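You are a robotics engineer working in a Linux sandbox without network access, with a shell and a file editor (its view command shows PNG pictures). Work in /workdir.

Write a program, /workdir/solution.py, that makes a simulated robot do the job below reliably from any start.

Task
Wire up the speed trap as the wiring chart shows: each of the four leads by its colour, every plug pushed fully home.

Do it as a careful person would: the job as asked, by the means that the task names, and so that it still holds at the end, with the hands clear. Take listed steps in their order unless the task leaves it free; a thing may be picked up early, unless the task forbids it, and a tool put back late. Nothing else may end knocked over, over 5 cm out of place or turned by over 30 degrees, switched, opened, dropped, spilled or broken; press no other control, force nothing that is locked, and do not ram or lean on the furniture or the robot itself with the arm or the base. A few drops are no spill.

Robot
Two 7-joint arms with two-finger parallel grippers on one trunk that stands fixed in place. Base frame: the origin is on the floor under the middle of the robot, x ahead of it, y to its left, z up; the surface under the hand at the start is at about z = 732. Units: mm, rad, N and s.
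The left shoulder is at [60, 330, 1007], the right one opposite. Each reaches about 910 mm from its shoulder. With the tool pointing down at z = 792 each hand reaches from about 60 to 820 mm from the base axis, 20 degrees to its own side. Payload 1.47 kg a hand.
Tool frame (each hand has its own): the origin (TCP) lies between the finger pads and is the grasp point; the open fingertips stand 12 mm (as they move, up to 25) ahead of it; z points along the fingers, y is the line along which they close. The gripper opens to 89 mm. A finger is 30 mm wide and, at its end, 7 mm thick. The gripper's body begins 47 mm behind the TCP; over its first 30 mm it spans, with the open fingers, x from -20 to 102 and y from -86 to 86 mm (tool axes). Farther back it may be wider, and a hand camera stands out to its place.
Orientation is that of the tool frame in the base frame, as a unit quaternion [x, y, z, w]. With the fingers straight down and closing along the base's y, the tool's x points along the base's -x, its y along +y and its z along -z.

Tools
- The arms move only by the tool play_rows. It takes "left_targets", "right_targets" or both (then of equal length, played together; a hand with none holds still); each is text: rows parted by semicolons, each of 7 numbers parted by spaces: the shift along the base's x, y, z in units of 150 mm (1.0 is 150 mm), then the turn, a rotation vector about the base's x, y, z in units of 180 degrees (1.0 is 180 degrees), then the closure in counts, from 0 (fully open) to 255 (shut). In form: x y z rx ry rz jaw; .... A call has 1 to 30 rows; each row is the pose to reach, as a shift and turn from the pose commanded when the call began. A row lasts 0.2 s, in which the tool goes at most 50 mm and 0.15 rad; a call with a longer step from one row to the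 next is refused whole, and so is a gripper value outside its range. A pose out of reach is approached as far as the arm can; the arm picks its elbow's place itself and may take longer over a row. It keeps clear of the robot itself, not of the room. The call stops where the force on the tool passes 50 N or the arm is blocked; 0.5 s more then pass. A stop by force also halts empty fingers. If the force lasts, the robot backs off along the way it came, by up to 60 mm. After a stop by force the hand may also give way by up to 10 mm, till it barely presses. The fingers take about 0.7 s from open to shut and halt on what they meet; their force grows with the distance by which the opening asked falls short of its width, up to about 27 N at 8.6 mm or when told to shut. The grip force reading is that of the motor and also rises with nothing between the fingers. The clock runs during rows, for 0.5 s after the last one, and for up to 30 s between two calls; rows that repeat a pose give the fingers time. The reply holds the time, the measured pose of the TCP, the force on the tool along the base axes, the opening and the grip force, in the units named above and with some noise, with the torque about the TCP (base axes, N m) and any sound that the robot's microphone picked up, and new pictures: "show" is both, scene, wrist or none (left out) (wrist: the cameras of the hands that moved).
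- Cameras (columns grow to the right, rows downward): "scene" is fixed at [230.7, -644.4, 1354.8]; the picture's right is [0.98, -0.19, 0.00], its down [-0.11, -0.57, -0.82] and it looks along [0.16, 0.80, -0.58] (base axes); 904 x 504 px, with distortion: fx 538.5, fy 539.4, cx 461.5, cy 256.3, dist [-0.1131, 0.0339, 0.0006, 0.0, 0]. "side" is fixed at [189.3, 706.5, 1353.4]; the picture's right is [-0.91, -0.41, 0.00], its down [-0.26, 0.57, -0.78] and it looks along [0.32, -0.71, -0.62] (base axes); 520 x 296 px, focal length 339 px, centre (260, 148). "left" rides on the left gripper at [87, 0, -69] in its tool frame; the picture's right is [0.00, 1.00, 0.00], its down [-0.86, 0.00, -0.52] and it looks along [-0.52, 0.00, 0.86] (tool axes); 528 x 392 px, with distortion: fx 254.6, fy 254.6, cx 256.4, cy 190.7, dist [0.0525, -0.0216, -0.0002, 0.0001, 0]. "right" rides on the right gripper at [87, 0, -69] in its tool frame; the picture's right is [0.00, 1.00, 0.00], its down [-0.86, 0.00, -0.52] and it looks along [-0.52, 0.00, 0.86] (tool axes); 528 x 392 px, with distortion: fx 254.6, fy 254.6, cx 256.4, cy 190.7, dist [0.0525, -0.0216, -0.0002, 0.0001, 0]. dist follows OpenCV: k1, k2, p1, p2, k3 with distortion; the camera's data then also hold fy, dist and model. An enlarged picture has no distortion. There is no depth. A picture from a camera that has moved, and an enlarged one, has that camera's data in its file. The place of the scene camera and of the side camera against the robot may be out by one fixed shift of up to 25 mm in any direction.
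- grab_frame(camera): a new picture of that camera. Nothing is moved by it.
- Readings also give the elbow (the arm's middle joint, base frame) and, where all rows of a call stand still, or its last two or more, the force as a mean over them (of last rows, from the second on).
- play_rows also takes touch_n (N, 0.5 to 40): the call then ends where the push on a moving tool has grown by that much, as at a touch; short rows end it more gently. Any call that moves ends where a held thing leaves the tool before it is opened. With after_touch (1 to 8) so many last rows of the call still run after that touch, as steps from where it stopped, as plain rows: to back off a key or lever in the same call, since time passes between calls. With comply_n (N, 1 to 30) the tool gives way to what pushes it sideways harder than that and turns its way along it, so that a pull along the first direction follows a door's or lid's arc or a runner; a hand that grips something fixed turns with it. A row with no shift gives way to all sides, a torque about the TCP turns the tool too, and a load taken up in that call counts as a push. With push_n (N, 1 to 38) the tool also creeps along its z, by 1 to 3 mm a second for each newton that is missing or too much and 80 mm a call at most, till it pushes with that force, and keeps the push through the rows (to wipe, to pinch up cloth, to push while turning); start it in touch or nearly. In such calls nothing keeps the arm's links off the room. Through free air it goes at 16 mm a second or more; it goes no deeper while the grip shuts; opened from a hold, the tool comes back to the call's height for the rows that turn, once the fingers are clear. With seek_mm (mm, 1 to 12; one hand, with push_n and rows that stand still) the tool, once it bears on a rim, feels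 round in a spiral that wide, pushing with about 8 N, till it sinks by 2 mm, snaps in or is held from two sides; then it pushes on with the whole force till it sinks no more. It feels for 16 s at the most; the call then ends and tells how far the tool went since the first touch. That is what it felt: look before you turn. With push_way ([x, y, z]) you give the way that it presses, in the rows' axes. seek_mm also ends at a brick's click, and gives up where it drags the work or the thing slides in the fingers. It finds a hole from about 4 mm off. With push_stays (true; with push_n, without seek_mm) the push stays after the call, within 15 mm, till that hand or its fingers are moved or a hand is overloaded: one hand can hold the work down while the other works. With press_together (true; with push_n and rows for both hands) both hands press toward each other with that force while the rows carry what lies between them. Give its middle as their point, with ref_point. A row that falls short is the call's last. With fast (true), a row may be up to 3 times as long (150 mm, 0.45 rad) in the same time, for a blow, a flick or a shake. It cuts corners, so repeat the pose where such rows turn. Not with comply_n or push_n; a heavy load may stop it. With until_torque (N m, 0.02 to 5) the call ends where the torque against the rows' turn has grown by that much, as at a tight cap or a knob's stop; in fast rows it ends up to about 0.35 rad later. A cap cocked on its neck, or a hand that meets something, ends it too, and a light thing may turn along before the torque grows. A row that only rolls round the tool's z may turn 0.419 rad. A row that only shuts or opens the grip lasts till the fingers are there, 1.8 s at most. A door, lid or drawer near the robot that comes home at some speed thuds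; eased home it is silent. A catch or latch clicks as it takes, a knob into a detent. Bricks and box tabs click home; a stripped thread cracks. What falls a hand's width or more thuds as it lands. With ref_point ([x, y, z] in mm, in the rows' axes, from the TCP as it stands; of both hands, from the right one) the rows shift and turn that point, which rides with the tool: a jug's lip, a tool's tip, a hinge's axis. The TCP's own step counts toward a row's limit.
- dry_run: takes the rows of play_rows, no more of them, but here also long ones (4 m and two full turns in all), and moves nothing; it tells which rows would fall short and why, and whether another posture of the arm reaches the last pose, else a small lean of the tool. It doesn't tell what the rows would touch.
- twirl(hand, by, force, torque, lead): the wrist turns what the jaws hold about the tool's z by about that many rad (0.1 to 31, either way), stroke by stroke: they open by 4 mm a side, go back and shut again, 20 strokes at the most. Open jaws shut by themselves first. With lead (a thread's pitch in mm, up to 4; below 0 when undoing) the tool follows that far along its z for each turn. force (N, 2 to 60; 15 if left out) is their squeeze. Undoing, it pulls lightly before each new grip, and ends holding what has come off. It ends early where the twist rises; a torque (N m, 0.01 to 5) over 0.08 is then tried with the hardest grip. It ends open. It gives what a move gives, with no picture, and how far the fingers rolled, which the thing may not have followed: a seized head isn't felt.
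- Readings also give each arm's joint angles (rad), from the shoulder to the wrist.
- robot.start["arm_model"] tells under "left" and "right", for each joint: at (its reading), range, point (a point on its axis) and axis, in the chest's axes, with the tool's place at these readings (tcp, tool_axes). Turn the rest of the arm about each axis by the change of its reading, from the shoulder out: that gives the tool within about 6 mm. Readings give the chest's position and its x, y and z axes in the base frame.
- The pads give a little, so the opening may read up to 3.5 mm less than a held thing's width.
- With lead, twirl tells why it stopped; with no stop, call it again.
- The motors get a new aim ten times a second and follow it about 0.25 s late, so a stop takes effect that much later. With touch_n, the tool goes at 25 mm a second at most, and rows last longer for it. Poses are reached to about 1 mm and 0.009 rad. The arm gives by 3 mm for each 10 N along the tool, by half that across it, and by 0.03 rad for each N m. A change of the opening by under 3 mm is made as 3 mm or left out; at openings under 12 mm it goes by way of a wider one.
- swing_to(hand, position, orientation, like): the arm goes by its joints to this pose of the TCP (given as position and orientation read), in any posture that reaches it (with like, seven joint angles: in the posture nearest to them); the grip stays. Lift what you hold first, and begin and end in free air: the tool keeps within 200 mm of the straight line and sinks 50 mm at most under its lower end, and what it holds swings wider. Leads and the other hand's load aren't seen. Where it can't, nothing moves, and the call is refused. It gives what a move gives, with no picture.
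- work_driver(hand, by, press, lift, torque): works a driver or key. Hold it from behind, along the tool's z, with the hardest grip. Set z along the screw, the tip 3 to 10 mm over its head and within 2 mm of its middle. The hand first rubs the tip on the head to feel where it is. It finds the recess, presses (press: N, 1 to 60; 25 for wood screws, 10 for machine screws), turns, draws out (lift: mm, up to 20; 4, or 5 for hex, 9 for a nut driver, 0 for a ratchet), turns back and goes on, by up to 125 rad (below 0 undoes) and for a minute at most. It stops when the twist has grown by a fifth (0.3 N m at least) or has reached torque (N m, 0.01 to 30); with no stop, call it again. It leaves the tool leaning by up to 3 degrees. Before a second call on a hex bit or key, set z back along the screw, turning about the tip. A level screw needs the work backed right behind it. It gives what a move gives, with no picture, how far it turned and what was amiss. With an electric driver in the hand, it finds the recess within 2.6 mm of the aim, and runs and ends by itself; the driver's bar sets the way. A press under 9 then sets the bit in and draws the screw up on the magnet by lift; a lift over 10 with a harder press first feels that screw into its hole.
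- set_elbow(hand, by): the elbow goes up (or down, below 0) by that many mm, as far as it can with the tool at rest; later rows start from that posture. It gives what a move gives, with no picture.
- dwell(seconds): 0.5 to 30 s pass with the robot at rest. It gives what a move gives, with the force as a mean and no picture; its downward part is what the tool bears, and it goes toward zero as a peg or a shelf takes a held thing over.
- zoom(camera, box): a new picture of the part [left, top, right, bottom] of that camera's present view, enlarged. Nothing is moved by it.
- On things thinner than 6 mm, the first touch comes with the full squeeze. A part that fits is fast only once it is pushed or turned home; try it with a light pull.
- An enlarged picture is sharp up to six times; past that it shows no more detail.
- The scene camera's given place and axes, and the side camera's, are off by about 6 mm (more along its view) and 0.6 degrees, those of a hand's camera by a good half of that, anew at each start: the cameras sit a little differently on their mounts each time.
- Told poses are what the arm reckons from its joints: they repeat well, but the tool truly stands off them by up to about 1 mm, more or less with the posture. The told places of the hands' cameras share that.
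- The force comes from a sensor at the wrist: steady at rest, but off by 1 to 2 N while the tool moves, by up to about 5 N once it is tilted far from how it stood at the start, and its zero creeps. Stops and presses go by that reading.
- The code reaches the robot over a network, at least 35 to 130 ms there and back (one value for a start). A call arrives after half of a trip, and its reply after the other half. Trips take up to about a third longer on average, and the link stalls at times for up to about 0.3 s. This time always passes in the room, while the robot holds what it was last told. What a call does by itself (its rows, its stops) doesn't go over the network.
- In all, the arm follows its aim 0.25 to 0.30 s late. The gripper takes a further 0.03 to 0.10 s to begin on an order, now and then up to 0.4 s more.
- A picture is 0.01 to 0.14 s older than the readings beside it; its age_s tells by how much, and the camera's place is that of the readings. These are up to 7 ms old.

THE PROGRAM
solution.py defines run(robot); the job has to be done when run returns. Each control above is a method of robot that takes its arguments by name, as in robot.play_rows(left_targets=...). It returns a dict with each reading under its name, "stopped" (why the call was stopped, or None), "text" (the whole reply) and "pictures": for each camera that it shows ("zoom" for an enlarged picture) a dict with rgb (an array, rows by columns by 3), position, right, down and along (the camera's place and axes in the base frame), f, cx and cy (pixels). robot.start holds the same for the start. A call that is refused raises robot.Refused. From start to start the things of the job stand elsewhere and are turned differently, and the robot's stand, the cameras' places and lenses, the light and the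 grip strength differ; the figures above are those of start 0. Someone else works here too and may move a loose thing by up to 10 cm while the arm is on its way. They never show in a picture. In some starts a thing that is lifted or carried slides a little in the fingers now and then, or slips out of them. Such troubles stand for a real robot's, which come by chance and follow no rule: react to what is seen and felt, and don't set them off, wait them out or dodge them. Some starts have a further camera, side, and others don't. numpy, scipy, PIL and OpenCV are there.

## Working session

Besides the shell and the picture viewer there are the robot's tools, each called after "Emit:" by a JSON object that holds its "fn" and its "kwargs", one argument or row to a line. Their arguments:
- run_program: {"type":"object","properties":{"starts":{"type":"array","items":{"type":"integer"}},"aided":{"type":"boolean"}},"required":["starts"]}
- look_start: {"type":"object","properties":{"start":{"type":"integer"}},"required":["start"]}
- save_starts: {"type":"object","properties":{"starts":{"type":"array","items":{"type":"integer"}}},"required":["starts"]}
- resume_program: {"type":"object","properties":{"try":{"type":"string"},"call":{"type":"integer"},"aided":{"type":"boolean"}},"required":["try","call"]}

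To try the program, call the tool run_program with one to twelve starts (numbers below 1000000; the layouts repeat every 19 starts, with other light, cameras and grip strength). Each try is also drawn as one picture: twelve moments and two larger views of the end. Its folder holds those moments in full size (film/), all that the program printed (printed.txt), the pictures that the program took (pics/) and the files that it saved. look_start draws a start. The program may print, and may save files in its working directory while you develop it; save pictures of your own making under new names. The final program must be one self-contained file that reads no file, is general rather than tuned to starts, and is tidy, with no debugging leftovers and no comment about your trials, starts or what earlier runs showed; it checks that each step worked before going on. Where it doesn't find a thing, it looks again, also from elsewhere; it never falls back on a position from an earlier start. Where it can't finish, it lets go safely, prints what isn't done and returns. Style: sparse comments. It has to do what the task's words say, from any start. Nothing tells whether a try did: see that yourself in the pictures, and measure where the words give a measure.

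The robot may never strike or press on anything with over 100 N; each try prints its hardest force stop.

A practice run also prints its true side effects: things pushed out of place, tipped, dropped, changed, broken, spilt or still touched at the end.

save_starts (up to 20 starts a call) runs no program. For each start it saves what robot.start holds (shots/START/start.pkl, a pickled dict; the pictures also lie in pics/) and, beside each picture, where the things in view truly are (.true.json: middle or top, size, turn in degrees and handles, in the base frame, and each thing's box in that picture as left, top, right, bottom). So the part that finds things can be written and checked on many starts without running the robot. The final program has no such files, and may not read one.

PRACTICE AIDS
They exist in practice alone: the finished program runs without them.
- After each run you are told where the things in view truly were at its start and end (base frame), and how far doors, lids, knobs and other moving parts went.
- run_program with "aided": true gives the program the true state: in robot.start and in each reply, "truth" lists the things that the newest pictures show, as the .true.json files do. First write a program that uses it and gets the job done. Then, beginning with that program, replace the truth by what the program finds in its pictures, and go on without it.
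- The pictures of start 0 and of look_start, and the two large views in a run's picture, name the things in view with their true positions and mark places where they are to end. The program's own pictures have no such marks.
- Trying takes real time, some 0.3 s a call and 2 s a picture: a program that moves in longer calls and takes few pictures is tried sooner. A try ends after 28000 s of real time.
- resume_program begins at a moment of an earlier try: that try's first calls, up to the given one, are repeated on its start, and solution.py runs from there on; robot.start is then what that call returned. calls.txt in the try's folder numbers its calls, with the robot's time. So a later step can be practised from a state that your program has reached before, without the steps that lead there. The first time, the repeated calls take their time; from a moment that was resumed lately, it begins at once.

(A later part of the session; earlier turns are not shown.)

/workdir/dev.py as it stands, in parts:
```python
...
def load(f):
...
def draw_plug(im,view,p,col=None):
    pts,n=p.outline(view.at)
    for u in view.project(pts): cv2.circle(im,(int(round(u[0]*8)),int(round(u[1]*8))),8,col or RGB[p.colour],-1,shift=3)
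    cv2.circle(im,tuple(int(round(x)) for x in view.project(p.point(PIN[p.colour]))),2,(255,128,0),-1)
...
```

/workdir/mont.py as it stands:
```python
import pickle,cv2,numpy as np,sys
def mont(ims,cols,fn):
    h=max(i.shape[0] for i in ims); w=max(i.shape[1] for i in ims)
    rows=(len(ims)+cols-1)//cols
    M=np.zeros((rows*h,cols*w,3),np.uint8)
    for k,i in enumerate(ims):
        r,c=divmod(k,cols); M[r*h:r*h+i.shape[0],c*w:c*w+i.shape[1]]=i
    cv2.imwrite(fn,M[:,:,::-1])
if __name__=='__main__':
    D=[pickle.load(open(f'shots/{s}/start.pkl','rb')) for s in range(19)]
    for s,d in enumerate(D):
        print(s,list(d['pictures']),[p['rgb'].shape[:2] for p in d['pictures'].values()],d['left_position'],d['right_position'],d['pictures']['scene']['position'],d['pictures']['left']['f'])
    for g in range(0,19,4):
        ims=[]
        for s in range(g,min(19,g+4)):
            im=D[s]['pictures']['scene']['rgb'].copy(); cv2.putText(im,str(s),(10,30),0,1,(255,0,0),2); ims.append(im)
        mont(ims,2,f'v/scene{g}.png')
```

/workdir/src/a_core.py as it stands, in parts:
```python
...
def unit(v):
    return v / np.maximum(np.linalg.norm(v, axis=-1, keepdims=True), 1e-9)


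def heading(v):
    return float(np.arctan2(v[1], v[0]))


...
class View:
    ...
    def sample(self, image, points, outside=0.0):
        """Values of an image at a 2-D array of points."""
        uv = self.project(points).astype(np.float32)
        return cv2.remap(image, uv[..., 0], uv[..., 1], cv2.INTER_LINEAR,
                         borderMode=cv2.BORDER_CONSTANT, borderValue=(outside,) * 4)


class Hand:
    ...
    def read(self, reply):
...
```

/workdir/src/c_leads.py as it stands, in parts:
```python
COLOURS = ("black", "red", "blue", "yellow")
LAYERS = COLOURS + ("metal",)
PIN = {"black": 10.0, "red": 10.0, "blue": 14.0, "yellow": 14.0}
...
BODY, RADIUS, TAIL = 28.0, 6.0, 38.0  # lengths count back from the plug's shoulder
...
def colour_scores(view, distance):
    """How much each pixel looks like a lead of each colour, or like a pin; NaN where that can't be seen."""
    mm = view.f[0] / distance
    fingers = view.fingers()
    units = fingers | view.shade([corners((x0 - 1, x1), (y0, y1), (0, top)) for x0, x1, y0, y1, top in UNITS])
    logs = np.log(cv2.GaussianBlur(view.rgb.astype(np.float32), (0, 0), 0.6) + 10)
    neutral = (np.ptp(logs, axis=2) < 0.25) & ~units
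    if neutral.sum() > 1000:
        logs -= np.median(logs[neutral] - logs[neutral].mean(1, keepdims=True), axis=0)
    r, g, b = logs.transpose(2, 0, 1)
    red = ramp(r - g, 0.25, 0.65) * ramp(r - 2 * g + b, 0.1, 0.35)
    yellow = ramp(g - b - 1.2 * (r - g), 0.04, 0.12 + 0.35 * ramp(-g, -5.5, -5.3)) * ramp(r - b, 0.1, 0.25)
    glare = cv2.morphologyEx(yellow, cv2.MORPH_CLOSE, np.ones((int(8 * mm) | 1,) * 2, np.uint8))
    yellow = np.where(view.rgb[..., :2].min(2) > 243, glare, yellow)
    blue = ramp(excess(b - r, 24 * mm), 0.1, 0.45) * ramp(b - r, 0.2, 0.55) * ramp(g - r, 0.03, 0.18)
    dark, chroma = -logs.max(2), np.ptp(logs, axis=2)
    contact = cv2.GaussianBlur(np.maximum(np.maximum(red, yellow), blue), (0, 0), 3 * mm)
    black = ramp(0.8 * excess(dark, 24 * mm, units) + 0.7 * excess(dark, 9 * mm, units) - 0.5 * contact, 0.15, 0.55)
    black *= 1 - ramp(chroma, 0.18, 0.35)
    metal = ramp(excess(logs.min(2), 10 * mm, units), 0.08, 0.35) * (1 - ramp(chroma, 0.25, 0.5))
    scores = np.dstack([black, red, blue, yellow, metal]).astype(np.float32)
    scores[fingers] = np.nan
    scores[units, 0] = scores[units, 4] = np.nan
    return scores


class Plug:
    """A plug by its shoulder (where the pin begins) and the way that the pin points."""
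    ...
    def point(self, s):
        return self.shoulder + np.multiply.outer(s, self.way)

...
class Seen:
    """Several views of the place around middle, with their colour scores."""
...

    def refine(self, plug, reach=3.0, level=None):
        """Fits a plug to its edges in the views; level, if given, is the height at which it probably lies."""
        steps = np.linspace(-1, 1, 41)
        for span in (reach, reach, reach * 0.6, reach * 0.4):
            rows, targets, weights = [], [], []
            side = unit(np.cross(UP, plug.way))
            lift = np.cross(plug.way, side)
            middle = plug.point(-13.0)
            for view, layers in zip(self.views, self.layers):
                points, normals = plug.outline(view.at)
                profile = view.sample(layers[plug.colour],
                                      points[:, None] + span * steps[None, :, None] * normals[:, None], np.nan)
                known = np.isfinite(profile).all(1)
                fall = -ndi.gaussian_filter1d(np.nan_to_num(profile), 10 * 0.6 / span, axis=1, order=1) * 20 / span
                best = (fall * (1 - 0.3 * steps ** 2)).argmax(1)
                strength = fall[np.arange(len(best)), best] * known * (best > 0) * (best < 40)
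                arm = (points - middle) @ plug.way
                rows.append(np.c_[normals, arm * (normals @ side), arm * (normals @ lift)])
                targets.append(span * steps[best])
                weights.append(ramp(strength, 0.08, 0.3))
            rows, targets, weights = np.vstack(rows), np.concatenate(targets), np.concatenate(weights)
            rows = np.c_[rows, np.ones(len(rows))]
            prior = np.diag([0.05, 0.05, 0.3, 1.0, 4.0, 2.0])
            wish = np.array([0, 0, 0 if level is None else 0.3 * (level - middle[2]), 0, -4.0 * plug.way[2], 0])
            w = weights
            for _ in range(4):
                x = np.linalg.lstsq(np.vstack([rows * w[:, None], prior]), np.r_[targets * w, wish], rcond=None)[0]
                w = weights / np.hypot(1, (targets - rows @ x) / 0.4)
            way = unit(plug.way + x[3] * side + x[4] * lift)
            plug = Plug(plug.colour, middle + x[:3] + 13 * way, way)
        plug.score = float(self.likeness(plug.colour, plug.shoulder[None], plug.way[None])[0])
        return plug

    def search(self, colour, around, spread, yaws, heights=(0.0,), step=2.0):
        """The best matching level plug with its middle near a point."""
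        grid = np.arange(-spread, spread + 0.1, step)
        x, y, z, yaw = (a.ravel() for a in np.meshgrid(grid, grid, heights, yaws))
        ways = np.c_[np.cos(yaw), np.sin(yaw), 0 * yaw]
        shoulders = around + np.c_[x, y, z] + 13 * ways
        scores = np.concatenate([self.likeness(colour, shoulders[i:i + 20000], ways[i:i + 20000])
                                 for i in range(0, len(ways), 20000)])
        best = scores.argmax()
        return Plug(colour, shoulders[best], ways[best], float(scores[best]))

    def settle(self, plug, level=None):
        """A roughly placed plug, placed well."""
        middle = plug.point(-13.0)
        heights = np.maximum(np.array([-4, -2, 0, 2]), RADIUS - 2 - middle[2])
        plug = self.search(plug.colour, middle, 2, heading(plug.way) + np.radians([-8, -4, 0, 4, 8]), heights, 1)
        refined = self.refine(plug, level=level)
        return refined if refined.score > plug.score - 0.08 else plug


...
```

View /workdir/v/a.png

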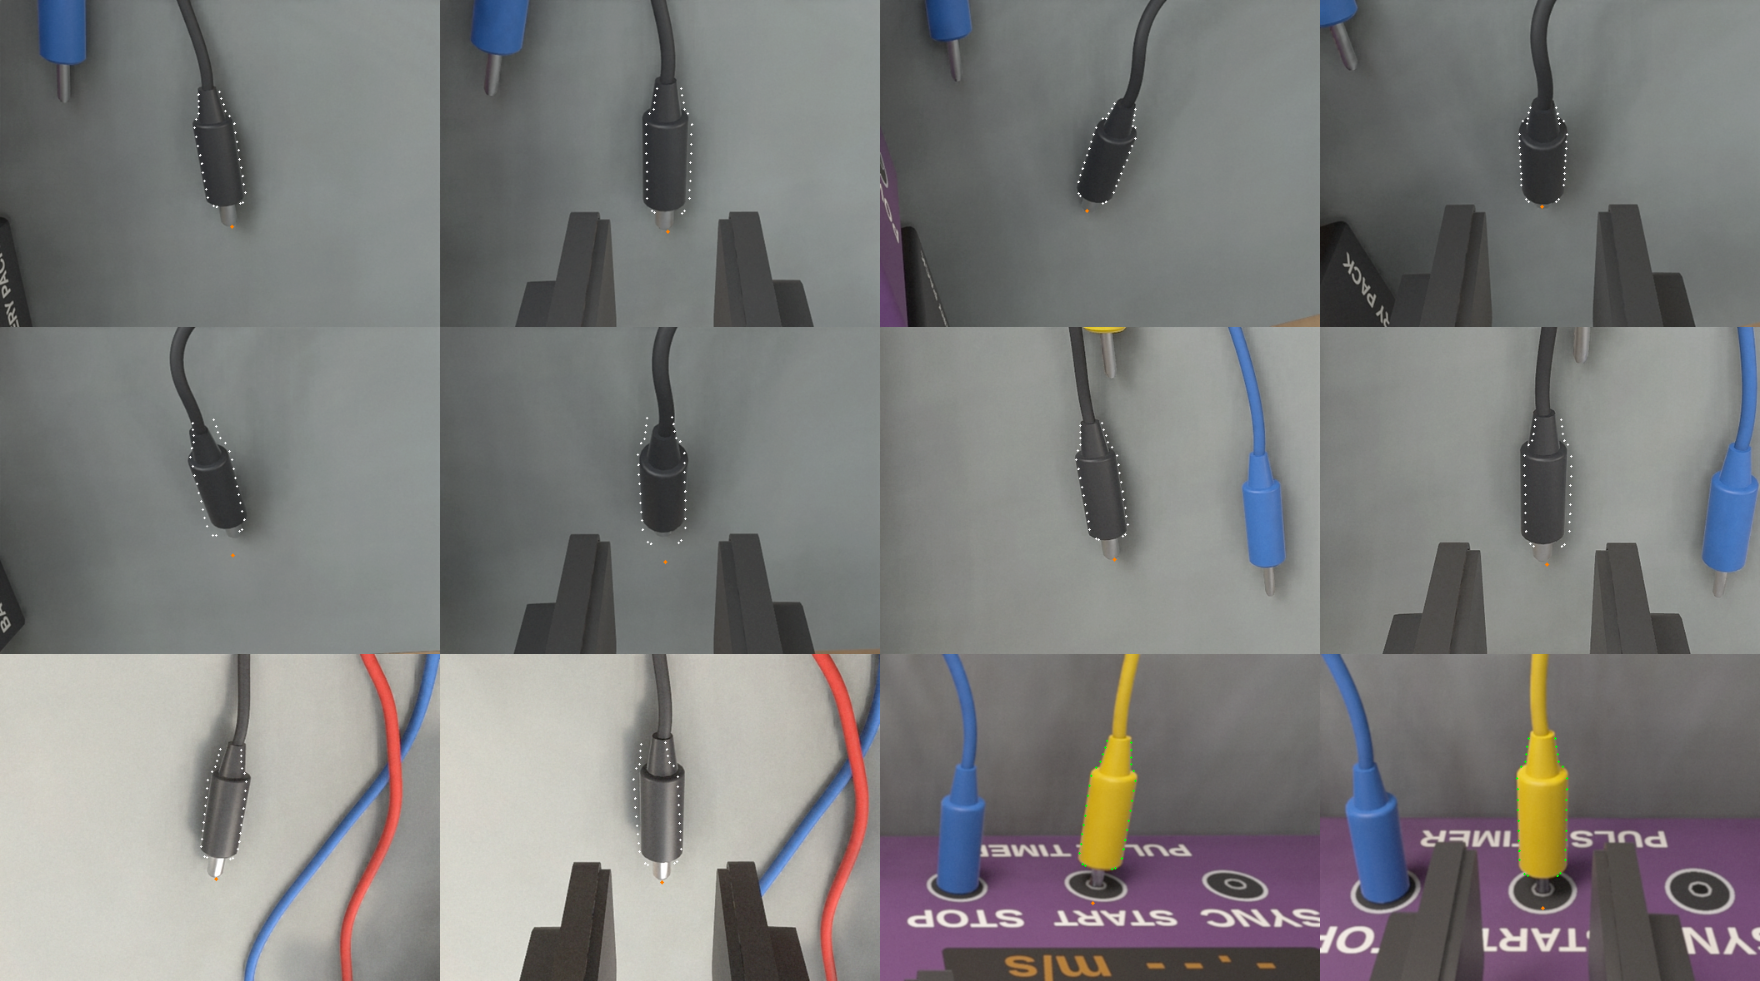

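```bash
cd /workdir && cp -r src src_old3 && python3 - <<'EOF'
import re
p='src/c_leads.py'; s=open(p).read()
s=s.replace('LAYERS = COLOURS + ("metal",)','LAYERS = COLOURS + ("metal", "dark")')
s=s.replace('"""How much each pixel looks like a lead of each colour, or like a pin; NaN where that can\'t be seen."""','"""How much each pixel looks like a lead of each colour or a pin, and how dark it is; NaN where it is hidden."""')
s=s.replace("scores = np.dstack([black, red, blue, yellow, metal]).astype(np.float32)\n    scores[fingers] = np.nan\n    scores[units, 0] = scores[units, 4] = np.nan",
"scores = np.dstack([black, red, blue, yellow, metal, dark]).astype(np.float32)\n    scores[fingers] = np.nan\n    scores[units, 0] = scores[units, 4] = scores[units, 5] = np.nan")
s=s.replace("""        steps = np.linspace(-1, 1, 41)
""","""        steps = np.linspace(-1, 1, 41)
        layer = "dark" if plug.colour == "black" else plug.colour  # shadows blur the black score's edges
""")
s=s.replace("profile = view.sample(layers[plug.colour],\n","profile = view.sample(layers[layer],\n")
s=s.replace('''    def search(self, colour, around, spread, yaws, heights=(0.0,), step=2.0):
        """The best matching level plug with its middle near a point."""
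        grid = np.arange(-spread, spread + 0.1, step)
        x, y, z, yaw = (a.ravel() for a in np.meshgrid(grid, grid, heights, yaws))
        ways = np.c_[np.cos(yaw), np.sin(yaw), 0 * yaw]
''','''    def search(self, colour, around, spread, yaws, heights=(0.0,), slopes=(0.0,), step=2.0):
        """The best matching plug with its middle near a point."""
        grid = np.arange(-spread, spread + 0.1, step)
        x, y, z, yaw, slope = (a.ravel() for a in np.meshgrid(grid, grid, heights, yaws, slopes))
        ways = unit(np.c_[np.cos(yaw), np.sin(yaw), slope])
''')
s=s.replace('''        best = scores.argmax()
        return Plug(colour, shoulders[best]''','''        best = (scores - 0.1 * abs(slope)).argmax()
        return Plug(colour, shoulders[best]''')
s=s.replace('''    def settle(self, plug, level=None):
        """A roughly placed plug, placed well."""
        middle = plug.point(-13.0)
        heights = np.maximum(np.array([-4, -2, 0, 2]), RADIUS - 2 - middle[2])
        plug = self.search(plug.colour, middle, 2, heading(plug.way) + np.radians([-8, -4, 0, 4, 8]), heights, 1)
        refined = self.refine(plug, level=level)
        return refined if refined.score > plug.score - 0.08 else plug
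''','''    def settle(self, plug):
        """A roughly placed plug, placed well."""
        middle = plug.point(-13.0)
        heights = np.unique(np.maximum(np.array([-4, -2, 0, 2]), RADIUS - 2 - middle[2]))
        slopes = (0, -0.4, -0.8, 0.35) if middle[2] > 7.5 else (0,)
        plug = self.search(plug.colour, middle, 2, heading(plug.way) + np.radians([-8, -4, 0, 4, 8]), heights, slopes, 1)
        refined = self.refine(plug)
        return refined if refined.score > plug.score - (0.3 if plug.colour == "black" else 0.1) else plug
''')
s=s.replace('''    def refine(self, plug, reach=3.0, level=None):
        """Fits a plug to its edges in the views; level, if given, is the height at which it probably lies."""''','''    def refine(self, plug):
        """Fits a plug to its edges in the views."""''')
s=s.replace("for span in (reach, reach, reach * 0.6, reach * 0.4):","for span in (3.0, 3.0, 1.8, 1.2):")
s=s.replace("wish = np.array([0, 0, 0 if level is None else 0.3 * (level - middle[2]), 0, -4.0 * plug.way[2], 0])","wish = np.array([0, 0, 0, 0, -4.0 * plug.way[2], 0])")
open(p,'w').write(s)
EOF
cat > t9.py <<'EOF'
# python3 t9.py files...  close-look pictures with the fitted plug
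exec(open('dev.py').read())
from multiprocessing import Pool
import os
def one(f):
    d=load(f); p=d['plug']; middle=p.point(-13.0)
    if os.environ.get('ONLY') and p.colour not in os.environ['ONLY']: return
    seen=Seen(d['views'],middle)
    q=seen.search(p.colour,middle,4,heading(p.way)+np.radians(np.arange(-9,10,3)),slopes=[p.way[2]],step=1); q=seen.settle(q)
    ims=[]
    for v in d['views']:
        im=(255*(v.rgb/255.)**.75).astype(np.uint8); draw_plug(im,v,q); ims.append(cv2.resize(im,(440,327)))
    return f,p,q,ims
if __name__=='__main__':
    cv2.setNumThreads(1)
    with Pool(2) as P: R=[r for r in P.map(one,sys.argv[1:]) if r]
    for c in COLOURS:
        z=np.array([[q.point(-13.0)[2],q.way[2],q.score] for f,p,q,_ in R if q.colour==c])
        if len(z): print(c,len(z),'z',np.round(np.percentile(z[:,0],[0,10,50,90,100]),1),'slope',np.round(np.percentile(z[:,1],[0,10,50,90,100]),2),'score',np.round(np.percentile(z[:,2],[0,10,50]),2))
    odd=[r for r in R if abs(r[2].point(-13.0)[2]-6)>1.8 or abs(r[2].way[2])>.12 or len(R)<8]
    for f,p,q,_ in odd: print(f[5:],q.colour,np.round(q.point(-13.0),1),np.round(q.way,2),round(q.score,2))
    mont([i for r in odd[:8] for i in r[3]],4,'v/a.png')
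EOF
time python3 t9.py runs/015_start*/d*_close.pkl; grep -A12 "saved d029_close" runs/015_start15/log.txt | cut -c1-150
```

```text
black 26 z [ 5.5  6.3  7.1  8.3 12.1] slope [-0.38 -0.03 -0.02  0.    0.  ] score [0.64 0.79 0.99]
red 23 z [4.5 5.1 6.  6.7 7.2] slope [-0.04 -0.03 -0.02 -0.01 -0.01] score [0.91 0.98 1.  ]
blue 26 z [2.4 4.1 6.  7.2 7.3] slope [-0.08 -0.04 -0.02  0.    0.06] score [0.83 0.88 1.  ]
yellow 31 z [ 1.5  4.4  6.   7.2 35.3] slope [-0.28 -0.05 -0.02  0.    0.06] score [0.42 0.5  0.99]
015_start1/d003_close.pkl black [-77.5 179.5   8.1] [ 0.13  0.99 -0.02] 0.98
015_start15/d029_close.pkl yellow [-20.3   0.4  35.3] [1.   0.   0.06] 1.0
015_start16/d007_close.pkl black [-65.9 118.6  12.1] [ 0.3   0.88 -0.38] 0.83
015_start16/d010_close.pkl black [-86.4 136.7  11.5] [ 0.05  0.93 -0.37] 0.81
015_start16/d047_close.pkl yellow [-266.2 -147.7    4. ] [-0.92  0.39  0.  ] 0.53
015_start16/d049_close.pkl yellow [-266.1 -148.3    1.5] [-0.92  0.29 -0.25] 0.44
015_start16/d052_close.pkl yellow [-267.5 -103.3    4.9] [-0.75  0.6  -0.28] 0.48
015_start16/d057_close.pkl yellow [-183.6 -134.    21.9] [-0.71  0.7   0.  ] 0.5
015_start17/d003_close.pkl black [-107.9  129.2    8. ] [-0.23  0.97  0.  ] 1.01
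015_start17/d029_close.pkl blue [-110.2 -337.9    3.9] [-0.07 -1.   -0.02] 0.98
015_start6/d003_close.pkl black [-117.7   76.2    8. ] [-0.18  0.98  0.  ] 1.04
015_start7/d006_close.pkl black [-83.  -89.    8.6] [ 0.31 -0.95 -0.03] 0.97
015_start7/d016_close.pkl blue [-185.2 -401.4    3.9] [-0.07 -1.    0.06] 0.86
015_start7/d019_close.pkl blue [-184.8 -400.5    2.4] [-0.06 -1.    0.02] 0.89
saved d029_close
  close [1.3 0.9 0.2] [-20.3   0.4  35.3] [1.   0.   0.06] 1.0
    r [-30.3   0.4  68.8] off [-0.2 -0.1 -0. ] 0.003 w 20.4 0.1 F [ 0.19826496 -0.60057556  0.6       ] j7 -2.491  t 611.3 
    r [-30.3   0.4  54.8] off [-0.4 -0.4 -0.6] 0.003 w 20.4 0.1 F [ 0.59884136 -0.40173254  0.6       ] j7 -2.496  t 613.4 
  touch 29.2 [-0.4 -0.4 -0.6]
    r [-30.6  -0.1  54.2] off [-0.2  0.5  0.2] 0.008 w 12.4 28.1 F [ 0.3186691  -0.46092299  0.68      ] j7 -2.489  t 615.1 
    r [-30.8   0.4  85. ] off [ 0.4 -0.3  0.6] 0.0 w 0.0 22.6 F [-8.67103963e-04 -2.99998747e-01  9.00000000e-01] j7 -2.484 stopped in row 2 (right ha
    r [-3.04e+01  1.00e-01  2.00e+02] off [ 0.1 -0.6 -0.2] 0.0 w 0.0 22.7 F [ 0.29884261 -0.40086543  0.5       ] j7 -2.417  t 618.0 
TROUBLE the plug isn't between the fingers
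    l [-194.5    7.7  288.1] off [-0.6  1.  -0.1] 0.003 w 88.7 0.0 F [-0.31954386 -0.50029164  0.19      ] j7 -2.361  t 621.8 
    r [-194.5 -307.7  288.1] off [ 0.5  0.3 -0. ] 0.004 w 88.7 0.0 F [ 0.00713852 -0.99002477  0.5       ] j7 -2.334  t 621.8 
    l [-82.8  67.7 259.5] off [-0.   0.3  0.1] 0.007 w 88.7 0.0 F [-0.05987229 -0.14005466  0.25      ] j7 -2.918  t 624.0 
    r [ -82.8 -367.7  259.5] off [0.1 0.  0.2] 0.005 w 88.7 0.0 F [ 0.72771358 -0.79210665  0.54      ] j7 -2.798  t 624.0 
real	0m21.054s
user	0m38.100s
sys	0m0.985s
```

```bash
cd /workdir && R=runs/015_start; python3 t9.py ${R}17/d003_close.pkl ${R}6/d003_close.pkl ${R}1/d003_close.pkl ${R}7/d006_close.pkl >/dev/null; python3 - <<'EOF'
exec(open('dev.py').read())
for f in ['17/d003','6/d003']:
    d=load(f'runs/015_start{f}_close.pkl'); p=d['plug']; middle=p.point(-13.0); seen=Seen(d['views'],middle)
    q=seen.search(p.colour,middle,4,heading(p.way)+np.radians(np.arange(-9,10,3)),step=1); r=seen.refine(q); print(q.point(-13.),q.score,r.point(-13.),r.way,r.score)
    q=seen.settle(q); r=seen.refine(q); print(q.point(-13.),q.score,r.point(-13.),r.way,r.score)
EOF
```

```text
[-107.88587543  131.23171887    6.        ] 0.9466572805742424 [-106.5433061   131.0088324     6.25208522] [-0.19336627  0.98108222  0.00933655] 0.6004633977885048
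[-107.88587543  129.23171887    8.        ] 1.0063232579270456 [-106.5439475   131.01417547    6.23642432] [-0.19392278  0.98097766  0.00876248] 0.6018218063438933
[-117.69323676   76.15157312    8.        ] 1.0415245671973874 [-116.02732198   75.2078654     6.08102628] [-0.16522396  0.98622506 -0.00782205] 0.7235280157253147
[-117.69323676   76.15157312    8.        ] 1.0415245671973874 [-116.02732198   75.2078654     6.08102628] [-0.16522396  0.98622506 -0.00782205] 0.7235280157253147
```

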